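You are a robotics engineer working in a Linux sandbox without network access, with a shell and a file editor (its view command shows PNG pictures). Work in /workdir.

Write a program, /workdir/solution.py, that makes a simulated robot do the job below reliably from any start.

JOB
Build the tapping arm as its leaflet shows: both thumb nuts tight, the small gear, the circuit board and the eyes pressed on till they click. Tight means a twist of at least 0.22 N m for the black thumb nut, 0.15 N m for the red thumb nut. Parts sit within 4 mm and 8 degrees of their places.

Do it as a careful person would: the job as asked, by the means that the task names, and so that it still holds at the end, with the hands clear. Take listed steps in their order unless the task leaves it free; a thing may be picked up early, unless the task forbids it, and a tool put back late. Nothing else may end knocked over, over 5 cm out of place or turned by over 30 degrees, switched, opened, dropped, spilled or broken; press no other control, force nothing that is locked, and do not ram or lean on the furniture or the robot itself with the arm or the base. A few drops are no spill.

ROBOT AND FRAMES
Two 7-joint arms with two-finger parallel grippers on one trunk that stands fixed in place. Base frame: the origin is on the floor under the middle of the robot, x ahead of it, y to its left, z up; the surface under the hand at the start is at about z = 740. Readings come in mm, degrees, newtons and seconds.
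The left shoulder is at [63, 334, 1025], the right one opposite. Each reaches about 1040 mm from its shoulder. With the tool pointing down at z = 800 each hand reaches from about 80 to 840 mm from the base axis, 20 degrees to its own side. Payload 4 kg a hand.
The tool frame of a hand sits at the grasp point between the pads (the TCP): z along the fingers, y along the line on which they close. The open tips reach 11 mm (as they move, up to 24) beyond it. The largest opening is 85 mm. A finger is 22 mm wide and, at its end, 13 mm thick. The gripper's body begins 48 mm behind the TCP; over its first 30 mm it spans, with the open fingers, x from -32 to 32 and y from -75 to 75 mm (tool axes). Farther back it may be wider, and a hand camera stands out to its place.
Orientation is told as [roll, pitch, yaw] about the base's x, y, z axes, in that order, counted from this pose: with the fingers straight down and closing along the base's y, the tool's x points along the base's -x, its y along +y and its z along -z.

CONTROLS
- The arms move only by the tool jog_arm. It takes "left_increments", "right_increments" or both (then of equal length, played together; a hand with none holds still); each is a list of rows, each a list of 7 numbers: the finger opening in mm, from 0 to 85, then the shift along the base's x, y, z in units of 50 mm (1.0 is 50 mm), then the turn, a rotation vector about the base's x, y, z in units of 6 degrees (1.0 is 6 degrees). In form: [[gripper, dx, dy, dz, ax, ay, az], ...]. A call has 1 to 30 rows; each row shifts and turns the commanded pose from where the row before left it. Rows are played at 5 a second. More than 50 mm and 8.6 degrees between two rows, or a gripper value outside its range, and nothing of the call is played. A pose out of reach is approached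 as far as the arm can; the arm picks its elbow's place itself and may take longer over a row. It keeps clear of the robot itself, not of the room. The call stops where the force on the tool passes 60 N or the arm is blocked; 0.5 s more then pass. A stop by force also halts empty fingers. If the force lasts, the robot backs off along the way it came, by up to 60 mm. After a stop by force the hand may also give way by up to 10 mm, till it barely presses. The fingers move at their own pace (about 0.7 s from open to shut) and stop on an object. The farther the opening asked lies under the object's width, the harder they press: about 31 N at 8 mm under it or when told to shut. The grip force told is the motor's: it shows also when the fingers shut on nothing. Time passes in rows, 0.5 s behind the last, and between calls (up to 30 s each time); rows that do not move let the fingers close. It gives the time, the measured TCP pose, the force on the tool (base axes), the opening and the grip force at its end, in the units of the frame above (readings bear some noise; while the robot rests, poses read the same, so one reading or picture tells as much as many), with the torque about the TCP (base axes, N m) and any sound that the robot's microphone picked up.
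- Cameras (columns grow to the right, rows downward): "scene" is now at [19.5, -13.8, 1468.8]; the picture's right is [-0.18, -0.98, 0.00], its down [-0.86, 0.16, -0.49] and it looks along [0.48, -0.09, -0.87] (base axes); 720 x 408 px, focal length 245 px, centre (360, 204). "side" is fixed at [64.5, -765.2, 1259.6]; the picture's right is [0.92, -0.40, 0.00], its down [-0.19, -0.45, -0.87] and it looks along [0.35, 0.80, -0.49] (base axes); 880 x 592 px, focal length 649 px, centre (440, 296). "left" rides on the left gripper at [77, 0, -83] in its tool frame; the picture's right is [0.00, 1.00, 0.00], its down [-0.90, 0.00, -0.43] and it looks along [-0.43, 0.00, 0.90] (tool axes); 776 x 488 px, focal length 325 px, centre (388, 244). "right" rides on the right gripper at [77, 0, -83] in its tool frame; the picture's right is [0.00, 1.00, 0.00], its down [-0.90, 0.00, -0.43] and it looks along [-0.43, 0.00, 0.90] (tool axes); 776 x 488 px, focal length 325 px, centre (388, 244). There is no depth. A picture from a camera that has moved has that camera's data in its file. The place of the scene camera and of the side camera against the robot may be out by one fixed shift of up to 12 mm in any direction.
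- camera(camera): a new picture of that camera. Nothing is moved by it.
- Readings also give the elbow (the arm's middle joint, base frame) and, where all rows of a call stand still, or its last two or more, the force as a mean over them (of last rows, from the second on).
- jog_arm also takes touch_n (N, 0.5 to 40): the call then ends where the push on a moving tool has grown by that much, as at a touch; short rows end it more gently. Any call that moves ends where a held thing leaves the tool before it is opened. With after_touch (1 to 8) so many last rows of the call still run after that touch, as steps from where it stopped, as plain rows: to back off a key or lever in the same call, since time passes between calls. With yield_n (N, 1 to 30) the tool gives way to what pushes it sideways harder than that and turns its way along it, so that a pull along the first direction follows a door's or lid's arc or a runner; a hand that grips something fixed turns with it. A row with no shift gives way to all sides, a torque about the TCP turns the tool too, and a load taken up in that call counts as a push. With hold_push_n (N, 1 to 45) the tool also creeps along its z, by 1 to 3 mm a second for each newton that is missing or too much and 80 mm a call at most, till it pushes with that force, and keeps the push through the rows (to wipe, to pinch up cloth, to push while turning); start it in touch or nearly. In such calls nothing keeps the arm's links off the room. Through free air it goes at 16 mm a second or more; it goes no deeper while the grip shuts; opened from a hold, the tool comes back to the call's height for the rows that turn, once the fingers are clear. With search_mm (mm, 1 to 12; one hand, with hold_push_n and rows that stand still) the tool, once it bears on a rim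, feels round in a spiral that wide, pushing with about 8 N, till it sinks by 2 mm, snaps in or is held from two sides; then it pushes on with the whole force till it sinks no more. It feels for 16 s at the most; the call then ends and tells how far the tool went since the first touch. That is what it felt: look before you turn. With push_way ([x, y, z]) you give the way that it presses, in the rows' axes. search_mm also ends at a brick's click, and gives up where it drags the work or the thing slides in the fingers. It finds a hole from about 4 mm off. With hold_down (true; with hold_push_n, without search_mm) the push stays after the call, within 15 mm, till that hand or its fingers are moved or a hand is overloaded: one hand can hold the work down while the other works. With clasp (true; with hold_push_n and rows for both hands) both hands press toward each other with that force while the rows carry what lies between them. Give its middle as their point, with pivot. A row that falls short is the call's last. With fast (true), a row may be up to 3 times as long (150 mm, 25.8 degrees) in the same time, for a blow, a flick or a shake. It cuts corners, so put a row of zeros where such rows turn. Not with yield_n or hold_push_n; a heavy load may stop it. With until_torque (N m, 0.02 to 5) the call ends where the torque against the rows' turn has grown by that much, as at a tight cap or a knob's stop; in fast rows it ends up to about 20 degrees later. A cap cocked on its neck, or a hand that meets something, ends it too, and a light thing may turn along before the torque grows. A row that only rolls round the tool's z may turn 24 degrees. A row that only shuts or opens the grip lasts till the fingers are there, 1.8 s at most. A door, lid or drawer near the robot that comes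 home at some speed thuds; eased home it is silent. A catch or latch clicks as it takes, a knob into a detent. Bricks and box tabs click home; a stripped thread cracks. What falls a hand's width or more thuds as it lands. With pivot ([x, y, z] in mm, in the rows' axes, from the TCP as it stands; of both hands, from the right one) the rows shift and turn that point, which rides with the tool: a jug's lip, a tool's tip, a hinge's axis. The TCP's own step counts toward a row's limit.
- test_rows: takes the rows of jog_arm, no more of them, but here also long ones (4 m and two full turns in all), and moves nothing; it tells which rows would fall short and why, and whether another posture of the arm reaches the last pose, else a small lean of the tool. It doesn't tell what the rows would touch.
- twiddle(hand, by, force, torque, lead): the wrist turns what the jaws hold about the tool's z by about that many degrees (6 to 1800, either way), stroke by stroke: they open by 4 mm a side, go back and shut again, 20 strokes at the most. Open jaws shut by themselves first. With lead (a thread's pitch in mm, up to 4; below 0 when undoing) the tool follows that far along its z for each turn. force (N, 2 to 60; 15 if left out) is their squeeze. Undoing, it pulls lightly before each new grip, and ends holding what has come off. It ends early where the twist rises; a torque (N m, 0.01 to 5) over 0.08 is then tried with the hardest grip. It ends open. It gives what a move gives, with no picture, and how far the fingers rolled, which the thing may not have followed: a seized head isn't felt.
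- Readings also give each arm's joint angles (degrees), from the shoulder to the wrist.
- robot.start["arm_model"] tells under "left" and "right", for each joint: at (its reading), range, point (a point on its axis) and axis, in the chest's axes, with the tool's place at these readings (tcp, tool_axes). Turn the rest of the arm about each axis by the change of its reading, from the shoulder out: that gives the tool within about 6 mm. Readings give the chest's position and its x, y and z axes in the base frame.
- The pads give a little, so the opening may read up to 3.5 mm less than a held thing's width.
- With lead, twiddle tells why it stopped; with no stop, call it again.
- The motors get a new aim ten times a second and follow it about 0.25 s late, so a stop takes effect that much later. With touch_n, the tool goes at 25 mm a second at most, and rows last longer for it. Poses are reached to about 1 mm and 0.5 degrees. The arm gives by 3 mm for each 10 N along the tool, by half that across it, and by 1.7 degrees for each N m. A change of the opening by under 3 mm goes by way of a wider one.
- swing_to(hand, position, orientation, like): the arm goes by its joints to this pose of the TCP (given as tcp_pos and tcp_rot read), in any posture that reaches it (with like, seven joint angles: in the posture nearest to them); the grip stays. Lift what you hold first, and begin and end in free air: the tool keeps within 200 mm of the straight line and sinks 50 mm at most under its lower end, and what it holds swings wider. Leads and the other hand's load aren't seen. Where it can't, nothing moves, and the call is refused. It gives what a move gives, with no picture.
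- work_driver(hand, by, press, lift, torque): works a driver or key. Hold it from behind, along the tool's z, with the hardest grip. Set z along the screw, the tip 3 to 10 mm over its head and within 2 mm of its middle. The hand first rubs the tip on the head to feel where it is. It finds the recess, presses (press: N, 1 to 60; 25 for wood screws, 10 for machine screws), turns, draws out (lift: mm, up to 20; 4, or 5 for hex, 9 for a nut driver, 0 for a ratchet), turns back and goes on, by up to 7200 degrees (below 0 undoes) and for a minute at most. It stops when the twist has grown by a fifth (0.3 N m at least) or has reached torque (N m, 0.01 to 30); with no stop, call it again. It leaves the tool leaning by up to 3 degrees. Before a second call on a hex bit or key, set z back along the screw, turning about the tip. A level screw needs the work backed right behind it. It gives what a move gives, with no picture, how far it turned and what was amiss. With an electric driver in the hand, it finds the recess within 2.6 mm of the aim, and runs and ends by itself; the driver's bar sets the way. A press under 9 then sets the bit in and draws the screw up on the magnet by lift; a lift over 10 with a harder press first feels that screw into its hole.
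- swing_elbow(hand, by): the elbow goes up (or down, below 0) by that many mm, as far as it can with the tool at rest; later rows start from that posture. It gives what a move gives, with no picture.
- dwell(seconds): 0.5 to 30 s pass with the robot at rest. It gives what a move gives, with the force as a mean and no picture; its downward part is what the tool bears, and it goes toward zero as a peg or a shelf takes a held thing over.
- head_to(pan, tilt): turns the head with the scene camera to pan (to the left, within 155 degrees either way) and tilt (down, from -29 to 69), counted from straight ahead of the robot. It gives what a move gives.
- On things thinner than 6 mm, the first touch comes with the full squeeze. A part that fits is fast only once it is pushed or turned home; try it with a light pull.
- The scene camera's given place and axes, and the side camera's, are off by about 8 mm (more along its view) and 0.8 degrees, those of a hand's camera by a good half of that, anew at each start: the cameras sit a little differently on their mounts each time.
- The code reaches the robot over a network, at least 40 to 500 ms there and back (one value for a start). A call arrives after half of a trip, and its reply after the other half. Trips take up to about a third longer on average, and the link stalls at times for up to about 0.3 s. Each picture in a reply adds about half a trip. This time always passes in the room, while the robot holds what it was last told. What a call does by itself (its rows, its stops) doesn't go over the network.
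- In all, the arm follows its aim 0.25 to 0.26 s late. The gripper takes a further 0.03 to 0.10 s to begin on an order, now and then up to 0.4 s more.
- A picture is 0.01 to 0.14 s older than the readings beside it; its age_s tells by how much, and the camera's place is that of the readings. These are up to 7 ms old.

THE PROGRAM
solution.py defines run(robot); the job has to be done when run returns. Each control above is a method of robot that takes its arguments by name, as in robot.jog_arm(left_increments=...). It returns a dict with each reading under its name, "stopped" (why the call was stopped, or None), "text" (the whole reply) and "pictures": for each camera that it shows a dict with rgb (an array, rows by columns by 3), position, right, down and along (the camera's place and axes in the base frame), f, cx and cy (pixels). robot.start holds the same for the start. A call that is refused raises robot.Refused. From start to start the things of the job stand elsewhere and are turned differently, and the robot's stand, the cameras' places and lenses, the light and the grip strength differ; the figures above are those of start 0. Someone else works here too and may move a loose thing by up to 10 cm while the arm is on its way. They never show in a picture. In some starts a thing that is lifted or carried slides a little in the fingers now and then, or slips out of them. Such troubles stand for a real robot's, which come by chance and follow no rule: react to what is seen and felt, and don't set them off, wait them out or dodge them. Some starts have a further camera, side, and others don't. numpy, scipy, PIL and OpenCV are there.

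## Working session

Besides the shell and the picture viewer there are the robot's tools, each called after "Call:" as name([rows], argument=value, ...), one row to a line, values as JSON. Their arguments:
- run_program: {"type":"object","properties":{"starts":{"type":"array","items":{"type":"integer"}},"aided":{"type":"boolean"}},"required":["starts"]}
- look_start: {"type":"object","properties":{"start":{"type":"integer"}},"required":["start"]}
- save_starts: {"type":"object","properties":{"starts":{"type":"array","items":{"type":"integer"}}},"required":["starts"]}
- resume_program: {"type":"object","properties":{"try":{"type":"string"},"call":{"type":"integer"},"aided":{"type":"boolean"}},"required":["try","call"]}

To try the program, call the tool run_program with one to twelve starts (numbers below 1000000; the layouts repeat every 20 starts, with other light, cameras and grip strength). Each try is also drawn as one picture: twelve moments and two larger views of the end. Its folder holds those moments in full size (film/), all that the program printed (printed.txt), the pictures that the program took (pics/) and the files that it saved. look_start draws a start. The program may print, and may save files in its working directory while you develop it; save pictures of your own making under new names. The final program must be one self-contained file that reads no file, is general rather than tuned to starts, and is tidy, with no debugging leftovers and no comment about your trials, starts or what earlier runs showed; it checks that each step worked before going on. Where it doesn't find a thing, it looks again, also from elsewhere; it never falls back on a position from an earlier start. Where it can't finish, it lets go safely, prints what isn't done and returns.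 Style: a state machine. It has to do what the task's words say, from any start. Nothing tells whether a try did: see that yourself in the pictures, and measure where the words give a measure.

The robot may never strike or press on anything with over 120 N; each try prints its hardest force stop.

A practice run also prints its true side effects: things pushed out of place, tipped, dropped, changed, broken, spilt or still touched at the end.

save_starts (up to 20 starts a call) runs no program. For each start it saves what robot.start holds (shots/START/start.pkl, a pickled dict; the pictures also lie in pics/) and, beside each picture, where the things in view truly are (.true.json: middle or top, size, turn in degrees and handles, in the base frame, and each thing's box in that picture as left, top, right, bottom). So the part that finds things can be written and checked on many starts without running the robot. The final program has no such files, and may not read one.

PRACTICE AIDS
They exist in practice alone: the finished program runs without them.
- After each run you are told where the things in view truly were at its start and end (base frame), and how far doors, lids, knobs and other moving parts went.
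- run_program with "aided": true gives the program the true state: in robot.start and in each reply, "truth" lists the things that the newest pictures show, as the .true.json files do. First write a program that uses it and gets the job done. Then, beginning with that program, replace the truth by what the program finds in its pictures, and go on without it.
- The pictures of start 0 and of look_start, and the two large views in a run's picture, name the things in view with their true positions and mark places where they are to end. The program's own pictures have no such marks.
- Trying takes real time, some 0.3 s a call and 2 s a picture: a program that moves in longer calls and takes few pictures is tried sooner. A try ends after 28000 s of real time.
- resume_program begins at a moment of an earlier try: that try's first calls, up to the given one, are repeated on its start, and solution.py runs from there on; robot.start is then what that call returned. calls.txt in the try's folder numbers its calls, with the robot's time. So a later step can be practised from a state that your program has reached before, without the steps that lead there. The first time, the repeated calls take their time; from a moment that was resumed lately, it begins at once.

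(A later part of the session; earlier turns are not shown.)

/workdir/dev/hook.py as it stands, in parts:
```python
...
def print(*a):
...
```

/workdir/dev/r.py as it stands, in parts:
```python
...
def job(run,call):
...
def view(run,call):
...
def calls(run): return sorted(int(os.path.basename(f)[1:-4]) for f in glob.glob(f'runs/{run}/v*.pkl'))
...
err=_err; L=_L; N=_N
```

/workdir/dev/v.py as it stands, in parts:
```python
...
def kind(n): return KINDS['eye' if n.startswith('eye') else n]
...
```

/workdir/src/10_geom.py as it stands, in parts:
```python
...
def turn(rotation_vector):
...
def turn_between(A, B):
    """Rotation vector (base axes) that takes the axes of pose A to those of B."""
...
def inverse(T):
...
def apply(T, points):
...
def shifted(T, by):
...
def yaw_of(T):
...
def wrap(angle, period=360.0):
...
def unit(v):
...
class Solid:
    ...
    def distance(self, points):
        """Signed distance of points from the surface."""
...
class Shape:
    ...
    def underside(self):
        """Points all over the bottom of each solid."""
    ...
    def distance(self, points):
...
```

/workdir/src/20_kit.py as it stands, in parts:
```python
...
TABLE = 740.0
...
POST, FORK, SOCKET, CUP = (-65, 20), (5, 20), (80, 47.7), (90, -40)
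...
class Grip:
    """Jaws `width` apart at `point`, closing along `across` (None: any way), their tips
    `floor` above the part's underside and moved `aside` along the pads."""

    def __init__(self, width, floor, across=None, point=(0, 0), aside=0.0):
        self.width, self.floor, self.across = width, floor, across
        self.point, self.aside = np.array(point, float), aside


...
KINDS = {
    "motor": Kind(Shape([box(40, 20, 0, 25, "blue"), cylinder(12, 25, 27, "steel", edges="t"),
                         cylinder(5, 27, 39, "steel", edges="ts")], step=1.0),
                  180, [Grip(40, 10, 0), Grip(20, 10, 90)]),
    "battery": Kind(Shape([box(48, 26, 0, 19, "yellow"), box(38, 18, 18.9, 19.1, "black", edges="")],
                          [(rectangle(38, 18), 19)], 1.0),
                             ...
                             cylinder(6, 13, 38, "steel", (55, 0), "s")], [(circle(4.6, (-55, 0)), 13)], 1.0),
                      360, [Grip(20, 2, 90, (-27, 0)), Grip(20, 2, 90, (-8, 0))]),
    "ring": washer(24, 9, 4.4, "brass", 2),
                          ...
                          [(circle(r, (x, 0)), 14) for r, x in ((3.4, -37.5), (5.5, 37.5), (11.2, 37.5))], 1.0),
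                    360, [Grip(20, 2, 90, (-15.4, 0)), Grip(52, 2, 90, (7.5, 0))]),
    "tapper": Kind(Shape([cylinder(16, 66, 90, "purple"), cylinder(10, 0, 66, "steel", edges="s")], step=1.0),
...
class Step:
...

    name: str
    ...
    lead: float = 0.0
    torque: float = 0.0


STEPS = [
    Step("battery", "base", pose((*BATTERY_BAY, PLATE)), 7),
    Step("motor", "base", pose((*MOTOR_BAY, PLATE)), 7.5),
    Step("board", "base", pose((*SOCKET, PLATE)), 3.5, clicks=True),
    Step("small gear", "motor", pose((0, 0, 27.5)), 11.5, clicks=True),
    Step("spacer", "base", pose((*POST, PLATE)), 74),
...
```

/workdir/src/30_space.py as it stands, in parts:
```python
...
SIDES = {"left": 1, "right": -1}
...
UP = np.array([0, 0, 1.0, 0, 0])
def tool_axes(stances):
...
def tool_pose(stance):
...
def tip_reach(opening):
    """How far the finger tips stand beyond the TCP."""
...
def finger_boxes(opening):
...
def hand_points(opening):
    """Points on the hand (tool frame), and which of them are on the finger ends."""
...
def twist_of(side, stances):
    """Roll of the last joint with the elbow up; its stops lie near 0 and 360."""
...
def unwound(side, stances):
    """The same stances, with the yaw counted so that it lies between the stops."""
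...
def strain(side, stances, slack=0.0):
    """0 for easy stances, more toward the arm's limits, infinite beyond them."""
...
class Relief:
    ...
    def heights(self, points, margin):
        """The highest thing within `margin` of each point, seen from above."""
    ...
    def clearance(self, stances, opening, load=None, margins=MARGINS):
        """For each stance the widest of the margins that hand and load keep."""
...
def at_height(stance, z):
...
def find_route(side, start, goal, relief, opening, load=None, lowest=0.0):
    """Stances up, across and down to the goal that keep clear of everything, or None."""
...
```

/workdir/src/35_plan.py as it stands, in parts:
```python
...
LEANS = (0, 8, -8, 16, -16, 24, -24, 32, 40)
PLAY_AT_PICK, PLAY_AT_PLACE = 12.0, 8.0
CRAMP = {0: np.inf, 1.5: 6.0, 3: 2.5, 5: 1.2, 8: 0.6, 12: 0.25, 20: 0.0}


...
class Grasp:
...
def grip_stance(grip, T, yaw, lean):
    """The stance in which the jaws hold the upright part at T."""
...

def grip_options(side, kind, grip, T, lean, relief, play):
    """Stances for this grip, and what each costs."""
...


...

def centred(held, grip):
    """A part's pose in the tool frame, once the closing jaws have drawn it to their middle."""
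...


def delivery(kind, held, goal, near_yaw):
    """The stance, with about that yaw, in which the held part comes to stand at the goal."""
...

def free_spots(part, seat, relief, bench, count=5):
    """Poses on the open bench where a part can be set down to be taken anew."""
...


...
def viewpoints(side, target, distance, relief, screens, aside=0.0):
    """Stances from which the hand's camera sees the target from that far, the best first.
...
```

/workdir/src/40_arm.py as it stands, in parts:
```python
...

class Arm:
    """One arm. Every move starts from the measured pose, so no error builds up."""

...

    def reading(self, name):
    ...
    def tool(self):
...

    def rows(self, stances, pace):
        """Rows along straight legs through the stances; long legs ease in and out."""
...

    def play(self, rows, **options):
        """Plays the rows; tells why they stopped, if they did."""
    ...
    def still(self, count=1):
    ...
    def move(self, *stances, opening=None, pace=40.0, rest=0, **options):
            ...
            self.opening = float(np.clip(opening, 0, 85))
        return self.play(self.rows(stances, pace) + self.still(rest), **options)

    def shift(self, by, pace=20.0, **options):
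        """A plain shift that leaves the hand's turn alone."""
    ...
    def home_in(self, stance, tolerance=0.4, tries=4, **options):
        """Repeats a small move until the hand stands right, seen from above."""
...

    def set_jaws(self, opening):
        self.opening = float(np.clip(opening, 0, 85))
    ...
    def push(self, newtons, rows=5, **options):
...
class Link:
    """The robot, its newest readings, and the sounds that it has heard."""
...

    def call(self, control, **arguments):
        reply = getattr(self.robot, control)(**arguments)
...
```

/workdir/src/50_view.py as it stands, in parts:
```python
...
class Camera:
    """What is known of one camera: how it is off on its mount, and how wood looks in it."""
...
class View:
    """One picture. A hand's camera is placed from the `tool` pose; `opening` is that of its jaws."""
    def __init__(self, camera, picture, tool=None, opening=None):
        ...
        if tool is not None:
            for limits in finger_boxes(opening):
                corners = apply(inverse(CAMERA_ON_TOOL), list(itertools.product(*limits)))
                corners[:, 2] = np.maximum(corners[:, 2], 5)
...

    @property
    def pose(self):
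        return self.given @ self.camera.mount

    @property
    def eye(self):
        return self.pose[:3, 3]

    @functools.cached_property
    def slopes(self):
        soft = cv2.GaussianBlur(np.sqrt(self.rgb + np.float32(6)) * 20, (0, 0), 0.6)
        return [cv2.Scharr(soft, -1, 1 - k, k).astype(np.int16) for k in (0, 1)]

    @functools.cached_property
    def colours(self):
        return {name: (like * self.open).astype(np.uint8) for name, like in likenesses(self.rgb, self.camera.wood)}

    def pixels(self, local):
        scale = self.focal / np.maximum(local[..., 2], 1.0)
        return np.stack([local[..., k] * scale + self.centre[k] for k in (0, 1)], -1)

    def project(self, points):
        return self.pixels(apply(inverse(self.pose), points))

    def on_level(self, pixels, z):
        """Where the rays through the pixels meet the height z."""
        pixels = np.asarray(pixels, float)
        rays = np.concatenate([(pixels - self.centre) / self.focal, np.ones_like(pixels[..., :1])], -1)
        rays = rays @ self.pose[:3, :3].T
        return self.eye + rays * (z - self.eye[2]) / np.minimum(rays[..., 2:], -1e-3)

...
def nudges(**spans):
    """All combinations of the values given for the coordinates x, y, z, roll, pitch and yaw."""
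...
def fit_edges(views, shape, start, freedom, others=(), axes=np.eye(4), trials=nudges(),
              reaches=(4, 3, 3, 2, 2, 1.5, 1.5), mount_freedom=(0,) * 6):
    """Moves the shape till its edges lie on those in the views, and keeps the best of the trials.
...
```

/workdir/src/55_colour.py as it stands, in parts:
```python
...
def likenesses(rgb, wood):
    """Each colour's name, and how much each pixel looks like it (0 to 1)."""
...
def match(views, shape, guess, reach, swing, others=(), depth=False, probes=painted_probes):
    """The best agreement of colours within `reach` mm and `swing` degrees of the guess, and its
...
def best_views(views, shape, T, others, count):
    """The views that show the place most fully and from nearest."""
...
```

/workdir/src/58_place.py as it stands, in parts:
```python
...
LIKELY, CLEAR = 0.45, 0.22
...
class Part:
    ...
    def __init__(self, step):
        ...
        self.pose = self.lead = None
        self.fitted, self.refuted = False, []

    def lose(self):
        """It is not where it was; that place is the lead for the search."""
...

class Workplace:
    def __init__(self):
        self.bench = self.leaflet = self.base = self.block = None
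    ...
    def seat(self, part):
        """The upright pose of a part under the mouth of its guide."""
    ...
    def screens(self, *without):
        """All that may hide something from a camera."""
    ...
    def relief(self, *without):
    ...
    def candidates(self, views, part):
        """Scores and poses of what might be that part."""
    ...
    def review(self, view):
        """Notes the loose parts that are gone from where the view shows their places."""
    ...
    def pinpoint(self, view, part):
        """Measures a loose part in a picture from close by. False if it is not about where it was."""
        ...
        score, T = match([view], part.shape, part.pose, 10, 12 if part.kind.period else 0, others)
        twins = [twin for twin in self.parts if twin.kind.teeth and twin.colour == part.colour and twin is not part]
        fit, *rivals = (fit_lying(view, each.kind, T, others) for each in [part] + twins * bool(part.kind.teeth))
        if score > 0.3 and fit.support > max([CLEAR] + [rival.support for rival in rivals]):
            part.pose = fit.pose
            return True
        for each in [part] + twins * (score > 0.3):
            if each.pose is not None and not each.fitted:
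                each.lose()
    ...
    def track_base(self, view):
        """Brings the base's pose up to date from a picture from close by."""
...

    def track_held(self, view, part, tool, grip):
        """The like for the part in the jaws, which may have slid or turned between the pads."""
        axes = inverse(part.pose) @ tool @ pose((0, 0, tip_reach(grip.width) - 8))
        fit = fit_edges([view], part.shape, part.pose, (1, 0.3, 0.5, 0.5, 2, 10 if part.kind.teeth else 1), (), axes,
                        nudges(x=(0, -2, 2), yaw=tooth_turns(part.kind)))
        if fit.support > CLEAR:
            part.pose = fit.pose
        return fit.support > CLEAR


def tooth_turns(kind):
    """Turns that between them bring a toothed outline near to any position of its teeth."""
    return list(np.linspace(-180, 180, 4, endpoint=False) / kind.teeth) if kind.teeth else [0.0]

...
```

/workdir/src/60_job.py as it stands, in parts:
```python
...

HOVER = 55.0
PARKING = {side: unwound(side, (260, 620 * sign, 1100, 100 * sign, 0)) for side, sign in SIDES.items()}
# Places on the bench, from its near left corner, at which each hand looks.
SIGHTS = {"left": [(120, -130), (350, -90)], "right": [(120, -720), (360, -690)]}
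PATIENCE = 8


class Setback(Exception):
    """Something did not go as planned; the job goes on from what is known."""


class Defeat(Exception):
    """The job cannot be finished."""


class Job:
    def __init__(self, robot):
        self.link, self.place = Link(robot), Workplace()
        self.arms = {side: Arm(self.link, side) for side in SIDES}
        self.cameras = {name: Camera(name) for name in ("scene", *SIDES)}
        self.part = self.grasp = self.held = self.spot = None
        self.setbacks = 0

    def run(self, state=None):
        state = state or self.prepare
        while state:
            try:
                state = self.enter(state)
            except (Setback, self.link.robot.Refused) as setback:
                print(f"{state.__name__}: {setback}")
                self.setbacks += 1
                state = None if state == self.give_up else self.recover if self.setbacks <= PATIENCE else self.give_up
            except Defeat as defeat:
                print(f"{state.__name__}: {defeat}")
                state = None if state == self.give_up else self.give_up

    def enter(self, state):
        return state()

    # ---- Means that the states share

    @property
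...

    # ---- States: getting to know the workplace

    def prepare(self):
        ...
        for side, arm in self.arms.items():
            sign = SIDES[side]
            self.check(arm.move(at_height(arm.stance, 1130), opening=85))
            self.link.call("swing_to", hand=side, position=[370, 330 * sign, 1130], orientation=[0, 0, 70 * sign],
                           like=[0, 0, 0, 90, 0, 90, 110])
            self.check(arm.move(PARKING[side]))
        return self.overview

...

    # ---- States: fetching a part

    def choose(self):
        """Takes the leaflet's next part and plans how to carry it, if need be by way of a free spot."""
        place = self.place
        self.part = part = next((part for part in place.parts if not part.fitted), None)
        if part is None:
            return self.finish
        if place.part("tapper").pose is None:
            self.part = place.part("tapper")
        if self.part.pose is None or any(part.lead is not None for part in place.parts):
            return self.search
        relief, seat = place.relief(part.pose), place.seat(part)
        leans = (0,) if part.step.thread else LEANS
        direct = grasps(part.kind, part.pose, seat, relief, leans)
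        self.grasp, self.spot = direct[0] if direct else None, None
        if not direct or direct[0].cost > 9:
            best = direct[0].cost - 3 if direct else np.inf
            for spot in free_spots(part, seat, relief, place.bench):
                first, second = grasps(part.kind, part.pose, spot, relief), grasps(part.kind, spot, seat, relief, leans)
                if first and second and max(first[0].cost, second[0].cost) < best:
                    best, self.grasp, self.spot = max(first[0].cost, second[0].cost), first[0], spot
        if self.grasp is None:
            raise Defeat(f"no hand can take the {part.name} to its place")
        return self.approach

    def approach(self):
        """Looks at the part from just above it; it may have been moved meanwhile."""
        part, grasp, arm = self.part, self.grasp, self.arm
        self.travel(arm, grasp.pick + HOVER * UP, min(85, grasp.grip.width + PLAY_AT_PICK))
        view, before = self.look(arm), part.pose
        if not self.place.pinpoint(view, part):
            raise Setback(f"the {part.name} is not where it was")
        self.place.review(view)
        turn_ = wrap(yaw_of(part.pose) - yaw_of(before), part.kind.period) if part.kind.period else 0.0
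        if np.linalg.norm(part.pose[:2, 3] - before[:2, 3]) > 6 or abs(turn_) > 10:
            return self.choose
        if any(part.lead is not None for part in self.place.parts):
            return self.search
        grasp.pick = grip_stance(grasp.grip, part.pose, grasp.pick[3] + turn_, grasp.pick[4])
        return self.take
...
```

View /workdir/dev/t.png

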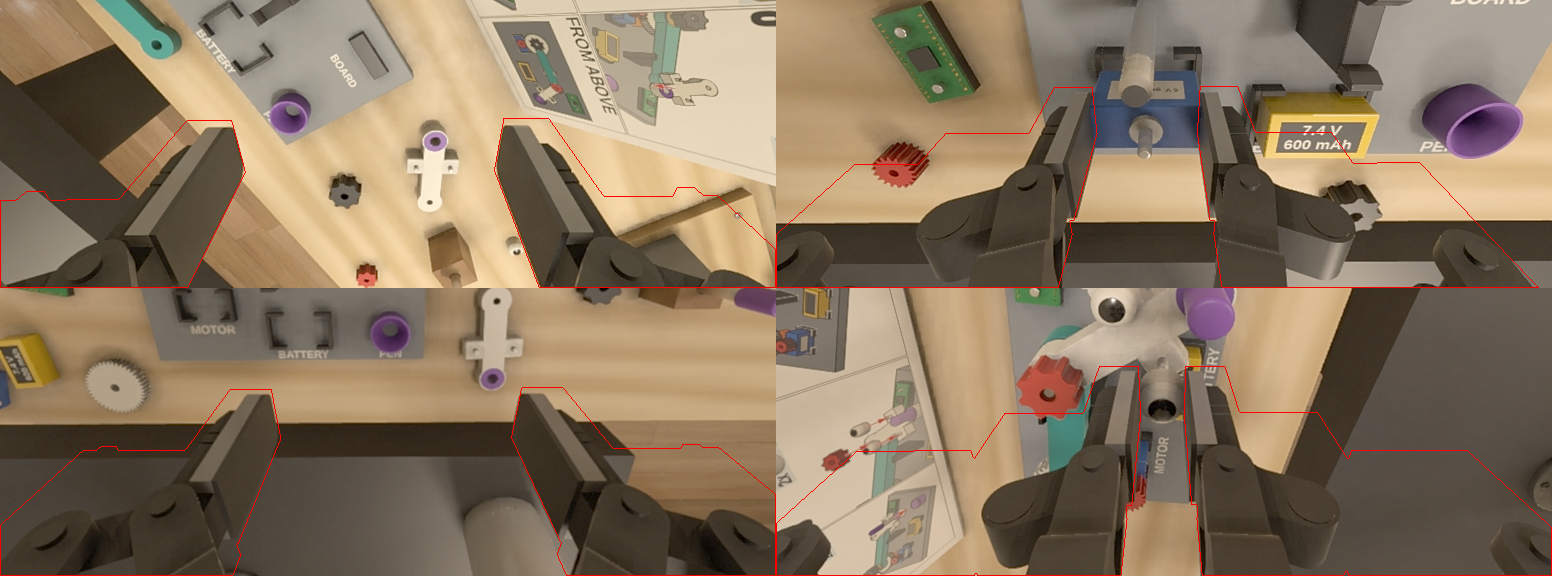

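```bash
cd /workdir && cp -r src dev/src_ctx3 && python - <<'E'
import re
def sub(f,a,b,n=1):
    s=open(f).read(); assert s.count(a)>=1,(f,a); open(f,'w').write(s.replace(a,b) if n==0 else s.replace(a,b,n))
# ---- kit
sub('src/20_kit.py','''    `floor` above the part's underside and moved `aside` along the pads."""

    def __init__(self, width, floor, across=None, point=(0, 0), aside=0.0):
        self.width, self.floor, self.across = width, floor, across
''','''    `floor` above the part's underside and moved `aside` along the pads. A grip that is
    not `firm` only serves to get the part out of a tight place."""

    def __init__(self, width, floor, across=None, point=(0, 0), aside=0.0, firm=True):
        self.width, self.floor, self.across, self.firm = width, floor, across, firm
''')
sub('src/20_kit.py','''360, [Grip(20, 2, 90, (-27, 0)), Grip(20, 2, 90, (-8, 0))]),''','''360, [Grip(20, 2, 90, (-27, 0)), Grip(20, 2, 90, (-8, 0)), Grip(20, 2, 90, (25, 0), firm=False),
                            Grip(28, 2, 90, (-55, 0), firm=False), Grip(6, 16, None, (55, 0), firm=False)]),''')
sub('src/20_kit.py','''360, [Grip(20, 2, 90, (-15.4, 0)), Grip(52, 2, 90, (7.5, 0))]),''','''360, [Grip(20, 2, 90, (-15.4, 0)), Grip(52, 2, 90, (7.5, 0)),
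                          *(Grip(18, 2, 0, (7.5, s * 24), firm=False) for s in (-1, 1)),
                          *(Grip(25.5, 2, 90, (s * 40, 0), firm=False) for s in (-1, 1))]),''')
# ---- plan
s=open('src/35_plan.py').read()
a=s.index('def grip_options'); b=s.index('def centred')
s=s[:a]+'''def stance_costs(side, stances, relief, opening):
    """How hard each stance is for the arm, and how cramped for the hand."""
    cost = strain(side, stances) + strain(side, stances + HOVER * UP)
    easy = np.isfinite(cost)
    if easy.any():
        cost[easy] += [CRAMP[margin] for margin in relief.clearance(stances[easy], opening)]
    return cost


def grip_options(side, kind, grip, T, lean, relief, play):
    """Stances for this grip, and what each costs."""
    yaws = np.arange(0, 360, 15) if grip.across is None else grip.across + np.array([-90, 90])
    stances = unwound(side, [grip_stance(grip, T, yaw_of(T) + yaw, lean) for yaw in yaws])
    cost = stance_costs(side, stances, relief, grip.width + play)
    if kind.period and lean:
        points, on_finger = hand_points(round(grip.width))
        for k in np.flatnonzero(np.isfinite(cost)):
            if kind.shape.distance(apply(inverse(T) @ tool_pose(stances[k]), points[~on_finger])).min() < 5:
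                cost[k] = np.inf
    return stances, cost


class Planner:
    """Plans how one part gets to its seat. Grasps like those that have failed count as dearer."""

    def __init__(self, part, relief, seat):
        self.part, self.kind, self.relief, self.seat = part, part.kind, relief, seat
        self.known = {}

    def options(self, side, grip, T, lean, play):
        key = side, grip, T.tobytes(), lean, play
        if key not in self.known:
            self.known[key] = grip_options(side, self.kind, grip, T, lean, self.relief, play)
        return self.known[key]

    def grasps(self, source, target):
        """The ways to carry the part from `source` to `target`, the best first."""
        fitting, found = target is self.seat, []
        grips = [(rank, grip) for rank, grip in enumerate(self.kind.grips) if grip.firm or not fitting]
        leans = (0,) if fitting and self.part.step.thread else LEANS
        for side, (rank, grip), lean in itertools.product(SIDES, grips, leans):
            picks, pick_cost = self.options(side, grip, source, lean, PLAY_AT_PICK)
            if not np.isfinite(pick_cost).any():
                continue
            places, place_cost = self.options(side, grip, target, lean, PLAY_AT_PLACE)
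            for failed in self.part.failures:
                if failed.side == side and failed.grip is grip:
                    pick_cost = pick_cost + 0.5 + (np.abs(picks - failed.pick)[:, 3:].max(1) < 20)
            cost = pick_cost[:, None] + place_cost + np.abs(picks[:, None, 3] - places[:, 3]) / 400
            if self.kind.period == 360:
                cost[~np.eye(len(cost), dtype=bool)] = np.inf
            cost += abs(lean) / 10 + 0.5 * rank + max(0, -SIDES[side] * source[1, 3]) / 120
            for i, j in zip(*np.unravel_index(np.argsort(cost, None)[:3], cost.shape)):
                if np.isfinite(cost[i, j]):
                    found.append(Grasp(cost[i, j], side, grip, picks[i], places[j]))
        return sorted(found, key=lambda grasp: grasp.cost)

    def best(self, source, target):
        """The best of them for which there is a clear route, or None."""
        rise = (self.part.step.entry if target is self.seat else 0) + ABOVE_ENTRY
        for grasp in self.grasps(source, target)[:12]:
            load = apply(inverse(tool_pose(grasp.pick)) @ source, self.kind.shape.underside)
            if find_route(grasp.side, grasp.pick, grasp.place + rise * UP, self.relief, grasp.grip.width, load):
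                return grasp
        return None

    def free_spots(self, bench, count=6):
        """Poses on the open bench where the part can be set down to be taken anew."""
        radius, spots = self.kind.shape.radius, []
        grid = apply(bench, [(x, y, 0) for x in np.arange(radius + 15, 330, 15) for y in range(-820, -40, 15)])
        for margin in (radius + 35, radius + 20, radius + 8):
            free = grid[self.relief.heights(grid, margin) == 0]
            far = sum(np.linalg.norm(free - T[:3, 3], axis=1) for T in (self.seat, self.part.pose))
            for point in free[np.argsort(far + 2 * np.abs(free[:, 0] - 480))]:
                if len(spots) < count and all(np.linalg.norm(point - spot) > 60 for spot in spots):
                    spots.append(point)
        turns = range(0, self.kind.period or 90, 90)
        return [pose(spot, yaw=yaw_of(self.seat) + turn_) for spot in spots for turn_ in turns]

    def plan(self, bench):
        """The next grasp, and the spot to which it takes the part (None for its seat)."""
        direct = self.best(self.part.pose, self.seat)
        lowest, plan = direct.cost - 3 if direct else np.inf, (direct, None)
        for spot in self.free_spots(bench) if lowest > 5 and self.part.foot == TABLE else ():
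            first = self.best(self.part.pose, spot)
            second = first and first.cost < lowest and self.best(spot, self.seat)
            if second and max(first.cost, second.cost + 2) < lowest:
                lowest, plan = max(first.cost, second.cost + 2), (first, spot)
        return plan


'''+s[b:]
a=s.index('def free_spots(part'); b=s.index('# ----',a)
s=s[:a]+'''def best_delivery(grasp, kind, held, goal, relief):
    """The best of all such stances for the part as it now sits in the jaws, or None."""
    yaws = grasp.place[3] + np.arange(0, 360, kind.period or 15)
    stances = unwound(grasp.side, [delivery(kind, held, goal, yaw) for yaw in yaws])
    cost = stance_costs(grasp.side, stances + 1.5 * UP, relief, grasp.grip.width + PLAY_AT_PLACE - 2)
    cost += np.abs(stances[:, 3] - grasp.place[3]) / 30
    return stances[cost.argmin()] if np.isfinite(cost.min()) else None


'''+s[b:]
s=s.replace('''PLAY_AT_PICK, PLAY_AT_PLACE = 12.0, 8.0
''','''PLAY_AT_PICK, PLAY_AT_PLACE = 12.0, 8.0
HOVER, ABOVE_ENTRY = 55.0, 16.0
''')
open('src/35_plan.py','w').write(s)
# ---- arm
s=open('src/40_arm.py').read()
a=s.index('    def rows(self'); b=s.index('    def play(')
s=s[:a]+'''    @property
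    def wound_up(self):
        """Whether the arm has drifted far from its elbow-up posture."""
        return np.abs(self.reading("joint angles"))[[0, 2, 4]].max() > 95

    def waypoints(self, stances, pace):
        """Poses along straight legs through the stances; long legs ease in and out."""
        poses, start = [self.tool], self.stance
        for end in stances:
            askew = turn_between(tool_pose(start), poses[-1])
            angle = np.hypot(*(end - start)[3:]) + np.linalg.norm(askew)
            count = max(1, math.ceil(np.linalg.norm((end - start)[:3]) / pace), math.ceil(angle / 7.8))
            eased = pace > 15 and count > 1
            shares = np.cumsum([0.3, 0.7] + [1] * (count - 1) + [0.7, 0.3] if eased else [1] * count)
            for share in shares / shares[-1]:
                stance = start + (end - start) * share
                poses.append(pose(stance[:3], turn(askew * (1 - share)) @ tool_axes(stance)))
            start = end
        return poses[1:]

    def rows(self, poses):
        return [np.r_[self.opening, (b[:3, 3] - a[:3, 3]) / 50, turn_between(a, b) / 6].tolist()
                for a, b in zip([self.tool] + poses, poses)]

    def reaches(self, stances):
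        poses = self.waypoints(stances, 40)
        rows = self.rows(poses[::-math.ceil(len(poses) / 30)][::-1])
        return "fall short" not in self.link.call("test_rows", **{f"{self.side}_increments": rows})["text"]

'''+s[b:]
s=s.replace('''        return self.play(self.rows(stances, pace) + self.still(rest), **options)
''','''        stopped = self.play(self.rows(self.waypoints(stances, pace)) + self.still(rest), **options)
        error = np.abs(self.stance - stances[-1])
        return stopped or ("the hand fell short" if error[:3].max() > 6 or error[4] > 4 else None)
''')
s=s.replace('''    def call(self, control, **arguments):''','''    @property
    def clicked(self):
        """Whether a part has clicked home, and has not come off since."""
        return [sound for sound in self.sounds if sound in ("snap", "pop")][-1:] == ["snap"]

    def call(self, control, **arguments):''')
open('src/40_arm.py','w').write(s)
# ---- view
sub('src/50_view.py','''            for limits in finger_boxes(opening):
''','''            knuckles = [((-20, 20), (s * (opening / 2 - 5), s * 60), (-70, tip_reach(opening) - 50)) for s in (-1, 1)]
            for limits in finger_boxes(opening) + knuckles:
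''')
sub('src/50_view.py','''        return {name: (like * self.open).astype(np.uint8) for name, like in likenesses(self.rgb, self.camera.wood)}''',
'''        free = cv2.erode(self.open, np.ones((5, 5)))
        return {name: (like * free).astype(np.uint8) for name, like in likenesses(self.rgb, self.camera.wood)}''')
# ---- place
sub('src/58_place.py','self.fitted, self.refuted = False, []','self.fitted, self.refuted, self.failures = False, [], []')
sub('src/58_place.py','''        for each in [part] + twins * (score > 0.3):
''','''        for each in [part] + twins if score > 0.3 else [part]:
''')
sub('src/58_place.py','''        twins = [twin for twin in self.parts if twin.kind.teeth and twin.colour == part.colour and twin is not part]
        fit, *rivals = (fit_lying(view, each.kind, T, others) for each in [part] + twins * bool(part.kind.teeth))
''','''        twins = [twin for twin in self.parts
                 if twin is not part and twin.colour == part.colour and twin.kind.teeth and part.kind.teeth]
        fit, *rivals = (fit_lying(view, each.kind, T, others) for each in [part] + twins)
''')
E
cat > dev/t25.py <<'E'
exec(open('dev/r.py').read())
# in-hand fits: support and error as a function of the assumed slide
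import time
def scan(j,v,d,off=0):
    part=j.part; tool=d['tool'][j.grasp.side]; grip=j.grasp.grip; T0=shifted(tool@j.held,(0,0,off)); out=[]
    for slide in (-4,-2,0,2,4,6,8,10,12):
        T=shifted(T0,(0,0,-slide)); axes=inverse(T)@tool@pose((0,0,tip_reach(grip.width)-8))
        f=fit_edges([v],part.shape,T,(1,0.3,0.5,0.5,2,10 if part.kind.teeth else 1),(),axes,nudges(x=(0,-2,2),yaw=tooth_turns(part.kind)))
        out.append((f.support,f.pose))
    return out
for R in sys.argv[1:]:
    for c in calls(R):
        d=load(f'runs/{R}/v{c:03d}.pkl')
        if d['state']!='align': continue
        j,v,d=view(R,c); t=time.time(); o=scan(j,v,d); k=int(np.argmax([s for s,_ in o]))
        print(R[4:],c,' '.join('%2.0f'%(100*s) for s,_ in o),err(j.part.name,o[2][1]),err(j.part.name,o[k][1]) if k!=2 else '','%.1fs'%(time.time()-t))
        if R.endswith('5') and c>100: break
E
python dev/t25.py 015_start5 015_start3 015_start7
```

```text
start5 71 56 62 68 40 31 26 26 18 25 battery:[1.  0.7 0.3] y0.5 t2/0  0.6s
start5 87 20 21 22 27 43 41 40 52 26 motor:[-2.1 -0.3  7. ] y-0.1 t2/0 motor:[-2.7 -0.1 -2.5] y-0.4 0.5s
start5 100 20 21 24 24 39 40 35 42 39 motor:[-1.3  0.3  6.4] y0.2 t1/2 motor:[-2.6  0.3 -3.3] y0.3 t1/2 0.5s
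start5 113 18 22 27 26 37 40 37 46 37 motor:[-1.9 -0.   6.7] y-0.0 t0/1 motor:[-2.5  0.1 -2.6] y-0.4 t2/1 0.5s
start3 72 37 36 36 39 30 30 21 18 19 battery:[-0.6 -0.1 -0. ] y-0.1 t2/0 battery:[ 0.2 -0.3 -1.3] y-0.3 0.6s
start3 91 33 47 52 40 39 33 27 30 25 motor:[ 0.6  0.  -0.8] y0.1 t2/0  0.5s
start3 110 30 45 52 52 44 29 30 31 24 board:[ 0.5 -0.3 -0.1] y0.5 board:[ 0.6  0.5 -1.6] y0.8 t4/0 0.4s
start3 130 22 48 51 55 22 19 20 23 22 small gear:[ 0.  -0.  -0.4] t1/1 small gear:[ 1.6  0.4 -1.8] t1/1 1.2s
start3 151 34 46 64 56 35 19 18 14 14 spacer:[-0.   0.5 -0.7]  0.4s
start3 172 41 58 73 69 24 21 20 23 20 big gear:[ 0.2  0.7 -0.5]  1.9s
start3 195 26 44 60 57 46 33 26 22 20 upper arm:[-0.2 -0.6 -0.2] y-0.5  0.5s
start3 216 34 61 66 68 47 26 28 23 19 ring:[-0.2  0.7 -0.5] ring:[-1.4  0.4 -2.1] 0.3s
start3 240 32 46 53 52 36 12 13 20 18 black nut:[ 0.1 -0.3 -0. ]  1.6s
start3 261 36 46 49 39 27 21 18 15 18 forearm:[ 0.   0.4 -0.2] y0.1  0.6s
start3 278 44 49 54 60 61 45 43 41 39 tapper:[-1.3 -0.5  0. ] t3/1 tapper:[-2.  -1.  -3.7] t1/1 0.4s
start3 302 26 49 50 46 28 16 21 22 26 red nut:[-0.3 -0.   0. ] t2/0  1.1s
start3 320 22 47 58 57 45 19 22 21 26 red nut:[ 0.4 -0.7  0.1] t2/0  1.1s
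start3 348 23 42 46 41 34 25 26 26 26 eye:[-0.  -0.  -0.9] t1/1  0.3s
start3 371 42 64 67 49 35 28 23 30 33 eye:[ 0.6 -0.3 -0.7]  0.3s
start7 70 41 56 54 69 67 36 36 22 31 battery:[0.1 0.1 0.2] y0.5 battery:[ 1.4 -0.2 -1.4] y0.5 0.5s
start7 86 49 57 62 63 56 32 33 28 33 motor:[ 0.5  0.  -0.2] y0.7 t2/0 motor:[ 1.9 -0.  -1.7] y0.5 0.4s
start7 105 67 66 64 64 59 46 42 40 41 board:[ 1.   0.2 -1. ] y0.1 t1/1 board:[1.9 0.1 2.3] y0.1 t1/1 0.4s
start7 124 43 51 51 57 53 21 30 27 26 small gear:[ 0.  -0.1 -0.7] small gear:[ 1.2  0.5 -2.4] 1.1s
start7 145 41 52 62 45 35 23 22 19 20 spacer:[-0.5  0.1 -0.2]  0.3s
start7 167 29 34 56 62 29 20 23 25 21 big gear:[ 0.4 -0.  -0.6] big gear:[ 1.2 -0.  -1.7] 1.6s
start7 186 33 43 63 57 42 29 22 25 23 upper arm:[ 0.2 -0.5  0.4] y-0.0  0.4s
start7 209 49 58 69 53 40 35 29 25 23 ring:[ 0.3 -0.3 -0.7]  0.3s
start7 230 22 48 47 53 32 14 16 22 26 black nut:[0.3 0.2 0. ] black nut:[ 0.4 -1.6 -1.7] 1.3s
start7 254 31 46 56 50 25 22 18 13 17 forearm:[-0.2 -0.   0.2] y0.5  0.5s
start7 273 65 67 67 67 60 50 46 44 41 tapper:[-1.1 -0.7 -0.2] t2/0  0.4s
start7 296 22 48 55 54 49 18 26 35 36 red nut:[0.5 0.5 0.1] t1/1  1.1s
start7 328 53 65 63 56 44 22 22 18 18 eye:[-0.4 -0.2 -0.2] t0/1 eye:[ 0.7 -0.7  1.3] t1/1 0.2s
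start7 349 51 66 56 41 33 33 32 31 26 eye:[ 0.4  0.3 -0.5] t0/1 eye:[ 0.5 -0.8  1.1] t1/1 0.3s
```

```bash
cd /workdir && python - <<'E'
def sub(f,a,b):
    s=open(f).read(); assert s.count(a)==1,(f,a,s.count(a)); open(f,'w').write(s.replace(a,b))
s=open('src/58_place.py').read()
a=s.index('    def track_held('); b=s.index('def tooth_turns')
s=s[:a]+'''    def track_held(self, view, part, tool, grip):
        """The like for the part in the jaws. False if it has slid down between the pads, or is not seen there."""
        starts = [shifted(part.pose, (0, 0, -slide)) for slide in (0, 6, 9, 12)]
        freedom, pinch = (1, 0.3, 0.5, 0.5, 2, 10 if part.kind.teeth else 1), (0, 0, tip_reach(grip.width) - 8)
        fits = [fit_edges([view], part.shape, T, freedom, (), inverse(T) @ tool @ pose(pinch),
                          nudges(x=(0, -2, 2), yaw=tooth_turns(part.kind))) for T in starts]
        best = max(fits, key=lambda fit: fit.support)
        if best.support > CLEAR:
            part.pose = best.pose
        return best.support > CLEAR and best is fits[0]


'''+s[b:]
open('src/58_place.py','w').write(s)
sub('src/20_kit.py','''    torque: float = 0.0

''','''    torque: float = 0.0

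    @property
    def rest(self):
        """Between which heights above its seat the part comes to rest when it is just lowered."""
        return self.thread, self.entry - 3 if self.clicks else self.thread

''')
s=open('src/60_job.py').read()
head=s[:s.index('HOVER = 55.0')]
mid=s[s.index('    # ---- States: getting to know'):s.index('    # ---- States: fetching a part')]
mid=mid.replace('''            sign = SIDES[side]
            self.check(arm.move(at_height(arm.stance, 1130), opening=85))
            self.link.call("swing_to", hand=side, position=[370, 330 * sign, 1130], orientation=[0, 0, 70 * sign],
                           like=[0, 0, 0, 90, 0, 90, 110])
            self.check(arm.move(PARKING[side]))
''','''            arm.move(at_height(arm.stance, HOMES[side][2]), opening=85)
            self.check(arm.swing_home() or arm.move(PARKING[side]))
''')
new=head+'''PARKING = {side: unwound(side, (260, 620 * sign, 1100, 100 * sign, 0)) for side, sign in SIDES.items()}
# Places on the bench, from its near left corner, at which each hand looks.
SIGHTS = {"left": [(120, -130), (350, -90)], "right": [(120, -720), (360, -690)]}
PATIENCE = 12


class Setback(Exception):
    """Something did not go as planned; the job goes on from what is known."""


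class Defeat(Exception):
    """The job cannot be finished."""


class Job:
    def __init__(self, robot):
        self.link, self.place = Link(robot), Workplace()
        self.arms = {side: Arm(self.link, side) for side in SIDES}
        self.cameras = {name: Camera(name) for name in ("scene", *SIDES)}
        # The part in work, its grasp, its pose in the jaws, where it came from, and where
        # it is to be set down if it does not go to its seat.
        self.part = self.grasp = self.held = self.origin = self.spot = None
        self.setbacks, self.misses, self.beaten = 0, 0, False

    def run(self, state=None):
        state = state or self.prepare
        while state:
            try:
                state = self.enter(state)
            except Exception as trouble:
                print(f"{state.__name__}: {trouble}")
                self.setbacks += 1
                if self.beaten:
                    state = self.report if state == self.withdraw else self.withdraw
                elif isinstance(trouble, Defeat) or self.setbacks > PATIENCE:
                    state = self.give_up
                else:
                    state = self.recover

    def enter(self, state):
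        return state()

    # ---- Means that the states share

    @property
    def arm(self):
        return self.arms[self.grasp.side]

    def check(self, stopped):
        if stopped:
            raise Setback(stopped)

    def route(self, arm, goal, opening=0):
        loaded = self.held is not None and arm is self.arm
        load = apply(self.held, self.part.shape.underside) if loaded else None
        relief = self.place.relief(self.part.pose) if loaded else self.place.relief()
        return find_route(arm.side, arm.stance, goal, relief, max(arm.width, opening), load)

    def follow(self, arm, goal, opening=None):
        """Takes a hand, and what it holds, along a clear route. False if there is none."""
        route = self.route(arm, goal, opening or 0)
        if route is None or not arm.reaches(route):
            return False
        self.check(arm.move(route[0]) or arm.move(*route[1:], opening=opening, rest=1))
        return True

    def travel(self, arm, goal, opening=None):
        """The same, with the other hand out of the way, and by way of the home posture if need be."""
        for other in self.arms.values():
            if other is not arm and goal is not PARKING[arm.side]:
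                self.park(other)
        if (arm.wound_up and self.held is None) or not self.follow(arm, goal, opening):
            if not self.follow(arm, HOMES[arm.side]):
                arm.shift((0, 0, max(0, 1000 - arm.stance[2])))
            self.check(arm.swing_home())
            if not self.follow(arm, goal, opening):
                raise Setback("there is no clear way")

    def park(self, arm):
        if np.linalg.norm((arm.stance - PARKING[arm.side])[:3]) > 20:
            self.travel(arm, PARKING[arm.side])

    def look(self, arm):
        if self.held is not None:
            self.part.pose = self.arm.tool @ self.held
        picture = self.link.call("camera", camera=arm.side)["pictures"][arm.side]
        return View(self.cameras[arm.side], picture, arm.tool, arm.width)

    def look_at(self, arm, target, distance, twist=None, aside=0.0):
        """A list with a view of the target, empty if the hand cannot get one."""
        stances = viewpoints(arm.side, target, distance, self.place.relief(), [self.place.face], aside)
        if twist is not None:
            stances = stances[np.abs(twist_of(arm.side, stances) - twist) < 35]
        for stance in stances[:3]:
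            if self.route(arm, stance, 85):
                self.travel(arm, stance, 85 if self.held is None else None)
                return [self.look(arm)]
        return []

'''+mid+'''    # ---- States: fetching a part

    def choose(self):
        """Takes the leaflet's next part and plans how to carry it, if need be by way of a free spot."""
        place = self.place
        if self.beaten:
            return self.withdraw
        self.grasp, self.part = None, next((part for part in place.parts if not part.fitted), None)
        if self.part is None:
            return self.withdraw
        if place.part("tapper").pose is None:
            self.part = place.part("tapper")
        part = self.part
        if part.pose is None or any(other.lead is not None for other in place.parts):
            return self.search
        self.grasp, self.spot = Planner(part, place.relief(part.pose), place.seat(part)).plan(place.bench)
        if self.grasp is None:
            raise Defeat(f"no hand can take the {part.name} to its place")
        return self.approach

    def approach(self):
        """Looks at the part from just above it; it may have been moved meanwhile."""
        part, grasp, arm = self.part, self.grasp, self.arm
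        self.travel(arm, grasp.pick + HOVER * UP, min(85, grasp.grip.width + PLAY_AT_PICK))
        view, before = self.look(arm), part.pose
        found = self.place.pinpoint(view, part)
        self.place.review(view)
        if not found or any(other.lead is not None for other in self.place.parts):
            raise Setback("a part is not where it was")
        turn_ = wrap(yaw_of(part.pose) - yaw_of(before), part.kind.period) if part.kind.period else 0.0
        if np.linalg.norm(part.pose[:2, 3] - before[:2, 3]) > 6 or abs(turn_) > 10:
            return self.choose
        grasp.pick = grip_stance(grasp.grip, part.pose, grasp.pick[3] + turn_, grasp.pick[4])
        return self.take

    def take(self):
        part, grasp, arm = self.part, self.grasp, self.arm
        above = min(part.shape.high[2] - grasp.grip.floor + 6, 30)
        self.check(arm.move(grasp.pick + (above + 10) * UP, pace=15) or arm.move(grasp.pick + above * UP, pace=5)
                   or arm.move(grasp.pick, pace=3, touch_n=5))
        arm.set_jaws(0)
        if not self.gripping():
            raise Setback(f"the jaws did not close on the {part.name}")
        self.held, self.origin, self.misses = centred(inverse(arm.tool) @ part.pose, grasp.grip), part.pose, 0
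        return self.carry

    def gripping(self):
        return -4 < self.arm.width - self.grasp.grip.width < 2.5

    # ---- States: putting it on

    def goal(self):
        return self.place.seat(self.part) if self.spot is None else self.spot

    def target(self):
        """The stance that brings the held part to its goal."""
        return delivery(self.part.kind, self.held, self.goal(), self.grasp.place[3])

    def gap(self):
        return self.arm.stance[2] - self.target()[2]

    def entry(self):
        return self.part.step.entry if self.spot is None else self.part.socket

    def carry(self):
        part = self.part
        stance = best_delivery(self.grasp, part.kind, self.held, self.goal(), self.place.relief(part.pose))
        if stance is not None:
            self.grasp.place = stance
        elif self.spot is None:
            return self.take_back
        self.travel(self.arm, self.target() + (self.entry() + ABOVE_ENTRY) * UP)
        return self.align if self.spot is None else self.set_down

    def take_back(self):
        """The part goes back to where it was, to be taken anew."""
        self.spot, self.grasp.place = self.origin, self.grasp.pick
        return self.carry

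    def set_down(self):
        self.arm.shift((0, 0, -self.gap() - 5), pace=1.5, touch_n=3)
        if self.part.socket:
            self.sink(10)
        return self.release

    def measure(self):
        """Measures the part in the jaws, and its seat, in one picture. Tells whether the part
        sits as it did, and gives the view if the base is in it about where it was."""
        part, place, arm = self.part, self.place, self.arm
        view = self.look(arm)
        steady = place.track_held(view, part, arm.tool, self.grasp.grip)
        self.held = inverse(arm.tool) @ part.pose
        if not place.track_base(view):
            return steady, None
        if part.step.parent != "base":
            place.track_fitted(view, place.part(part.step.parent))
        return steady, view

    def align(self):
        steady, view = self.measure()
        if view is None:
            return self.find_base
        if not steady and not self.part.socket:
            self.misses = 2
            raise Setback(f"the {self.part.name} has slid in the jaws")
        self.check(self.arm.home_in(self.target() + (self.entry() + (4 if steady else 8)) * UP))
        return self.lower

    def find_base(self):
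        self.rise(ABOVE_ENTRY + 50)
        for twist in (None, 100, 260):
            views = self.look_at(self.arm, self.place.base[:3, 3], 330, twist)
            if views and self.place.find_base(views[0]):
                self.misses -= 1
                raise Setback("the base is not where it was")
        raise Defeat("the base is not to be found")

    def sink(self, to_gap, leeway=2.5):
        """Goes down to that gap or till the part touches; where it stops short, it feels for the way in."""
        for feel in (True, True, False):
            self.arm.shift((0, 0, max(to_gap - 12, -4) - self.gap()), pace=1.5, touch_n=3)
            if self.gap() <= to_gap or self.link.clicked:
                return
            if feel:
                self.arm.push(6, search_mm=min(3 + 2 * max(self.misses, 0), 8))
        if self.gap() > to_gap + leeway:
            raise Setback(f"the {self.part.name} stopped {self.gap():.1f} mm short")

    def lower(self):
        self.link.sounds.clear()
        if self.part.name == "tapper":
            return self.thread_through
        self.sink(self.part.step.rest[1] + 1.5)
        return self.release if self.link.clicked else self.verify

    def thread_through(self):
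        """The tapper goes into the forearm's hole, swings the forearm over the cup, and goes down into that."""
        arm = self.arm
        self.sink(48)
        error = apply(self.place.base, (*CUP, 0)) - (arm.tool @ self.held)[:3, 3]
        self.check(arm.shift((*error[:2], 0), pace=1))
        self.sink(5, leeway=5)
        return self.verify

    def verify(self):
        """Before the jaws open: the part has to be seen at its seat."""
        part, step = self.part, self.part.step
        _, view = self.measure()
        if view is None:
            return self.find_base
        error = (part.pose - self.goal())[:3, 3] - (0, 0, np.clip(self.gap(), *step.rest))
        if np.linalg.norm(np.cross(error, unit(part.pose[:3, 3] - view.eye))) > (6 if part.socket else 3.5):
            raise Setback(f"the {part.name} is not at its seat")
        return self.press if step.clicks else self.tighten if step.thread else self.release

    def press(self):
        for newtons in (6, 10, 14, 18, 22, 26):
            if not self.link.clicked:
                self.arm.push(newtons, rows=4, yield_n=3)
        self.arm.push(1)
        if not self.link.clicked:
            raise Setback(f"the {self.part.name} did not click")
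        return self.release

    def tighten(self):
        """Turns the nut down till it is tight. One that binds early, or never takes, comes off again."""
        step, arm = self.part.step, self.arm
        needed, rolled, tight = 360 * step.thread / step.lead, 0.0, False
        for _ in range(10):
            if not tight and rolled < needed + 900:
                reply = self.link.call("twiddle", hand=arm.side, by=720, torque=step.torque, lead=step.lead)
                rolled += abs(reply["fingers rolled"])
                tight = "torque asked for" in (reply["stopped"] or "")
        if tight and (needed - rolled) * step.lead / 360 < 2.5:
            return self.release
        if tight:
            self.link.call("twiddle", hand=arm.side, by=-min(rolled + 360, 1800), lead=-step.lead)
        arm.set_jaws(0)
        raise Setback(f"the {step.name} did not take its thread")

    def release(self):
        part, arm = self.part, self.arm
        arm.set_jaws(max(arm.width, self.grasp.grip.width + PLAY_AT_PLACE))
        if self.spot is None and part.step.clicks and not self.link.clicked:
            arm.set_jaws(0)
            raise Setback(f"the {part.name} came off again")
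        part.pose = pose(self.goal()[:3, 3], yaw=yaw_of(arm.tool @ self.held))
        self.held, part.fitted = None, self.spot is None
        self.check(arm.shift((0, 0, HOVER), pace=12))
        return self.confirm if part.fitted else self.choose

    def confirm(self):
        """The part has to have stayed at its seat; it is looked at from other sides if that is in doubt."""
        part, place, arm = self.part, self.place, self.arm
        for twist in (None, 180, 90, 270):
            for view in self.look_at(arm, part.pose[:3, 3], 200, twist) if twist else [self.look(arm)]:
                if (place.track_base(view) or place.find_base(view)) and place.track_fitted(view, part):
                    self.setbacks = 0
                    return self.choose
        part.fitted = False
        part.lose()
        raise Setback(f"the {part.name} has not stayed at its seat")

    # ---- States: setbacks and the end

    def rise(self, above_entry):
        self.arm.shift((0, 0, max(0, self.entry() + above_entry - self.gap())), pace=8)

    def recover(self):
        """Gets the hand clear, and goes on with what it holds or begins the part anew."""
        if self.place.rough:
            return self.prepare if self.place.base is None else self.overview
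        if self.grasp is None:
            return self.choose
        part, arm = self.part, self.arm
        if self.held is not None and arm.width < 3:
            part.pose, self.held = arm.tool @ self.held, None
            part.lose()
        if self.held is None:
            if part.pose is not None:
                part.failures.append(self.grasp)
            arm.set_jaws(max(arm.width, self.grasp.grip.width + PLAY_AT_PICK))
            arm.shift((0, 0, 30))
            return self.choose
        self.rise(ABOVE_ENTRY)
        self.misses += 1
        if self.misses > (4 if part.socket else 1) or not self.gripping():
            return self.take_back
        return self.carry

    def give_up(self):
        self.beaten = True
        if self.held is None or self.arm.width < 3:
            return self.withdraw
        self.rise(ABOVE_ENTRY)
        return self.take_back

    def withdraw(self):
        """Both hands go clear; what one of them still holds is first lowered onto whatever is under it."""
        for arm in self.arms.values():
            if arm.opening == 0:
                if arm.width > 3:
                    arm.shift((0, 0, TABLE - arm.stance[2]), pace=3, touch_n=3)
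                arm.set_jaws(arm.width + PLAY_AT_PLACE)
                arm.shift((0, 0, HOVER))
        self.held = None
        for arm in self.arms.values():
            self.park(arm)
        return self.report

    def report(self):
        missing = [part.name for part in self.place.parts if not part.fitted]
        print("Not done: " + ", ".join(missing) if missing else "The tapping arm is built.")


def run(robot):
    Job(robot).run()
'''
open('src/60_job.py','w').write(new)
sub('src/60_job.py','''                if self.beaten:
                    state = self.report if state == self.withdraw else self.withdraw
''','''                if self.beaten or state == self.withdraw:
                    state = self.report if state == self.withdraw else self.withdraw
''')
sub('src/40_arm.py','''class Arm:
''','''HOMES = {side: unwound(side, (370, 330 * sign, 1130, 70 * sign, 0)) for side, sign in SIDES.items()}


class Arm:
''')
sub('src/40_arm.py','''    def set_jaws(self''','''    def swing_home(self):
        """From free air into an elbow-up posture in front of the shoulder."""
        x, y, z, yaw, _ = HOMES[self.side].tolist()
        return self.link.call("swing_to", hand=self.side, position=[x, y, z], orientation=[0, 0, wrap(yaw)],
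                              like=[0, 0, 0, 90, 0, 90, 110])["stopped"]

    def set_jaws(self''')
sub('src/58_place.py','''        self.fitted, self.refuted, self.failures = False, [], []
''','''        self.fitted, self.refuted, self.failures = False, [], []
        # The tapper waits in a block: how deep it is in there, and the height of its underside.
        self.socket, self.foot = (35, TABLE + 5) if self.name == "tapper" else (0, TABLE)
''')
s=open('src/58_place.py').read()
a=s.index('    @property\n    def foot'); b=s.index('\nclass Workplace')
s=s[:a].rstrip()+'\n\n'+s[b:]
open('src/58_place.py','w').write(s)
sub('src/35_plan.py','if lowest > 5 and self.part.foot == TABLE else ()','if lowest > 5 and not self.part.socket else ()')
E
cat > dev/t26.py <<'E'
exec(open('dev/r.py').read())
# candidates: colour score and edge support, true against false
out=[]
for R in sys.argv[1:]:
    c0=[c for c in calls(R)[:20] if load(f'runs/{R}/v{c:03d}.pkl')['state']=='survey']
    j=job(R,c0[-1]); views=[]; TT={}
    for c in c0:
        _,v,d=view(R,c); v.camera=j.cameras[d['side']]; views.append(View(v.camera,d['pic'],d['tool'][d['side']],d['width'][d['side']]))
        for t in d['truth']:
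            if 'centre' in t: TT[t['name'],tuple(t['centre'])]=N.get(t['name'])
    P=j.place
    for q in P.parts: q.pose=None
    P.block=None; line=[]
    for name in KINDS:
        part=P.part(name); row=[]
        for score,T in P.candidates(views,part):
            if score<.35: continue
            best=best_views(views,part.shape,T,P.screens(),3)
            if not best: continue
            sup=fit_lying(best[0],part.kind,match([best[0]],part.shape,T,3.9,0,P.screens())[1],P.screens()).support
            m=apply(T,part.shape.middle); ok=any(n==name and np.linalg.norm(m[:2]-c[:2])<7 for (_,c),n in TT.items())
            other=next((n for (_,c),n in TT.items() if n and np.linalg.norm(m[:2]-c[:2])<15),'?')
            out.append((R,name,ok,other,score,sup,len(best)))
import collections
for name in KINDS:
    t=[(round(o[4]*100),round(o[5]*100)) for o in out if o[1]==name and o[2]]; f=sorted([(round(o[4]*100),round(o[5]*100),o[3][:4]) for o in out if o[1]==name and not o[2]],reverse=True)
    print(name,'T',' '.join('%d/%d'%x for x in t),' F',' '.join('%d/%d%s'%x for x in f[:12]))
E
time python dev/t26.py 015_start{0,2,3,4,5,6,7,8} 014_start1 014_start13
```

```text
motor T 94/53 92/71 82/63 89/67 86/53 77/58 82/65 80/47 90/47 82/53  F 63/14? 62/12? 54/13? 54/12? 53/16? 53/15? 53/14? 53/13? 53/11? 53/11? 53/10? 52/15?
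battery T 71/62 76/62 72/48 75/56 72/60 75/46 79/51 75/61 71/69 73/49  F 43/25? 42/26?
board T 65/59 77/63 74/63 70/77 79/63 66/49 68/68 75/62 80/63 81/73  F 43/10?
small gear T 82/45 87/64 78/64 83/64 84/60 82/45 85/72 86/63 84/62 86/50  F 85/24red  84/29red  82/31red  82/27red  81/34red  81/24red  80/28red  80/24red  78/23red  77/29red  56/20? 51/15?
spacer T 90/51 93/77 92/77 85/59 77/59 90/68 82/75 83/51 84/74 94/67 92/72 88/47 93/66  F 
big gear T 93/76 89/81 92/70 86/86 88/76 90/89 91/81 87/79 88/68 88/87  F 59/14? 57/15fore 55/11fore 54/18fore 54/16fore 54/15fore 54/13fore 53/14fore 52/17fore 52/14fore 51/10? 49/17?
upper arm T 79/64 66/66 61/67 79/54 85/70 83/54 71/75 81/61 84/66 78/66 77/63  F 
ring T 94/58 90/70 92/52 92/67 90/57 93/65 93/76 90/63 94/56 93/56  F 47/32batt 46/29? 44/21batt 43/28? 43/24? 42/23? 40/28? 39/25? 38/26batt 38/26? 38/24? 38/21?
black nut T 73/46 72/61 71/58 66/66 81/53 76/57 78/64 55/63 71/58 61/55  F 51/10? 46/19? 46/10? 42/2? 41/16? 41/15? 37/16? 36/28batt 36/28? 36/21? 36/21? 36/15?
forearm T 84/43 77/43 76/53 72/44 76/47 75/42 72/52 84/57 75/47 75/52  F 57/16? 47/15? 46/10big  45/15big  44/13? 44/12big  44/9big  43/18big  43/15? 43/13big  43/12big  42/12?
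tapper T 81/45 80/44 81/33 77/31 81/46 83/35 83/34 73/41 81/33 77/37 77/37  F 82/20? 71/28? 61/18? 60/3? 59/20? 58/22? 58/14? 58/2? 54/24? 54/11? 52/21? 52/16?
red nut T 75/61 80/78 77/59 75/72 76/61 79/65 79/70 72/74 75/58 74/64  F 80/37smal 79/39smal 78/38smal 78/33smal 77/33smal 76/30smal 75/36smal 75/32smal 75/29smal 71/36smal 57/27? 53/17?
eye T 67/46 55/41 50/82 61/56 70/54 67/35 60/44 56/50 72/52 67/53 61/55 62/56 40/35 65/47 58/70 69/42 66/51 54/43 66/60  F 54/49? 51/25? 50/29? 48/22? 45/27? 44/41? 44/28? 44/24? 44/23? 40/27? 39/23? 39/17?
real	6m10.136s
user	5m57.446s
sys	0m0.979s
```

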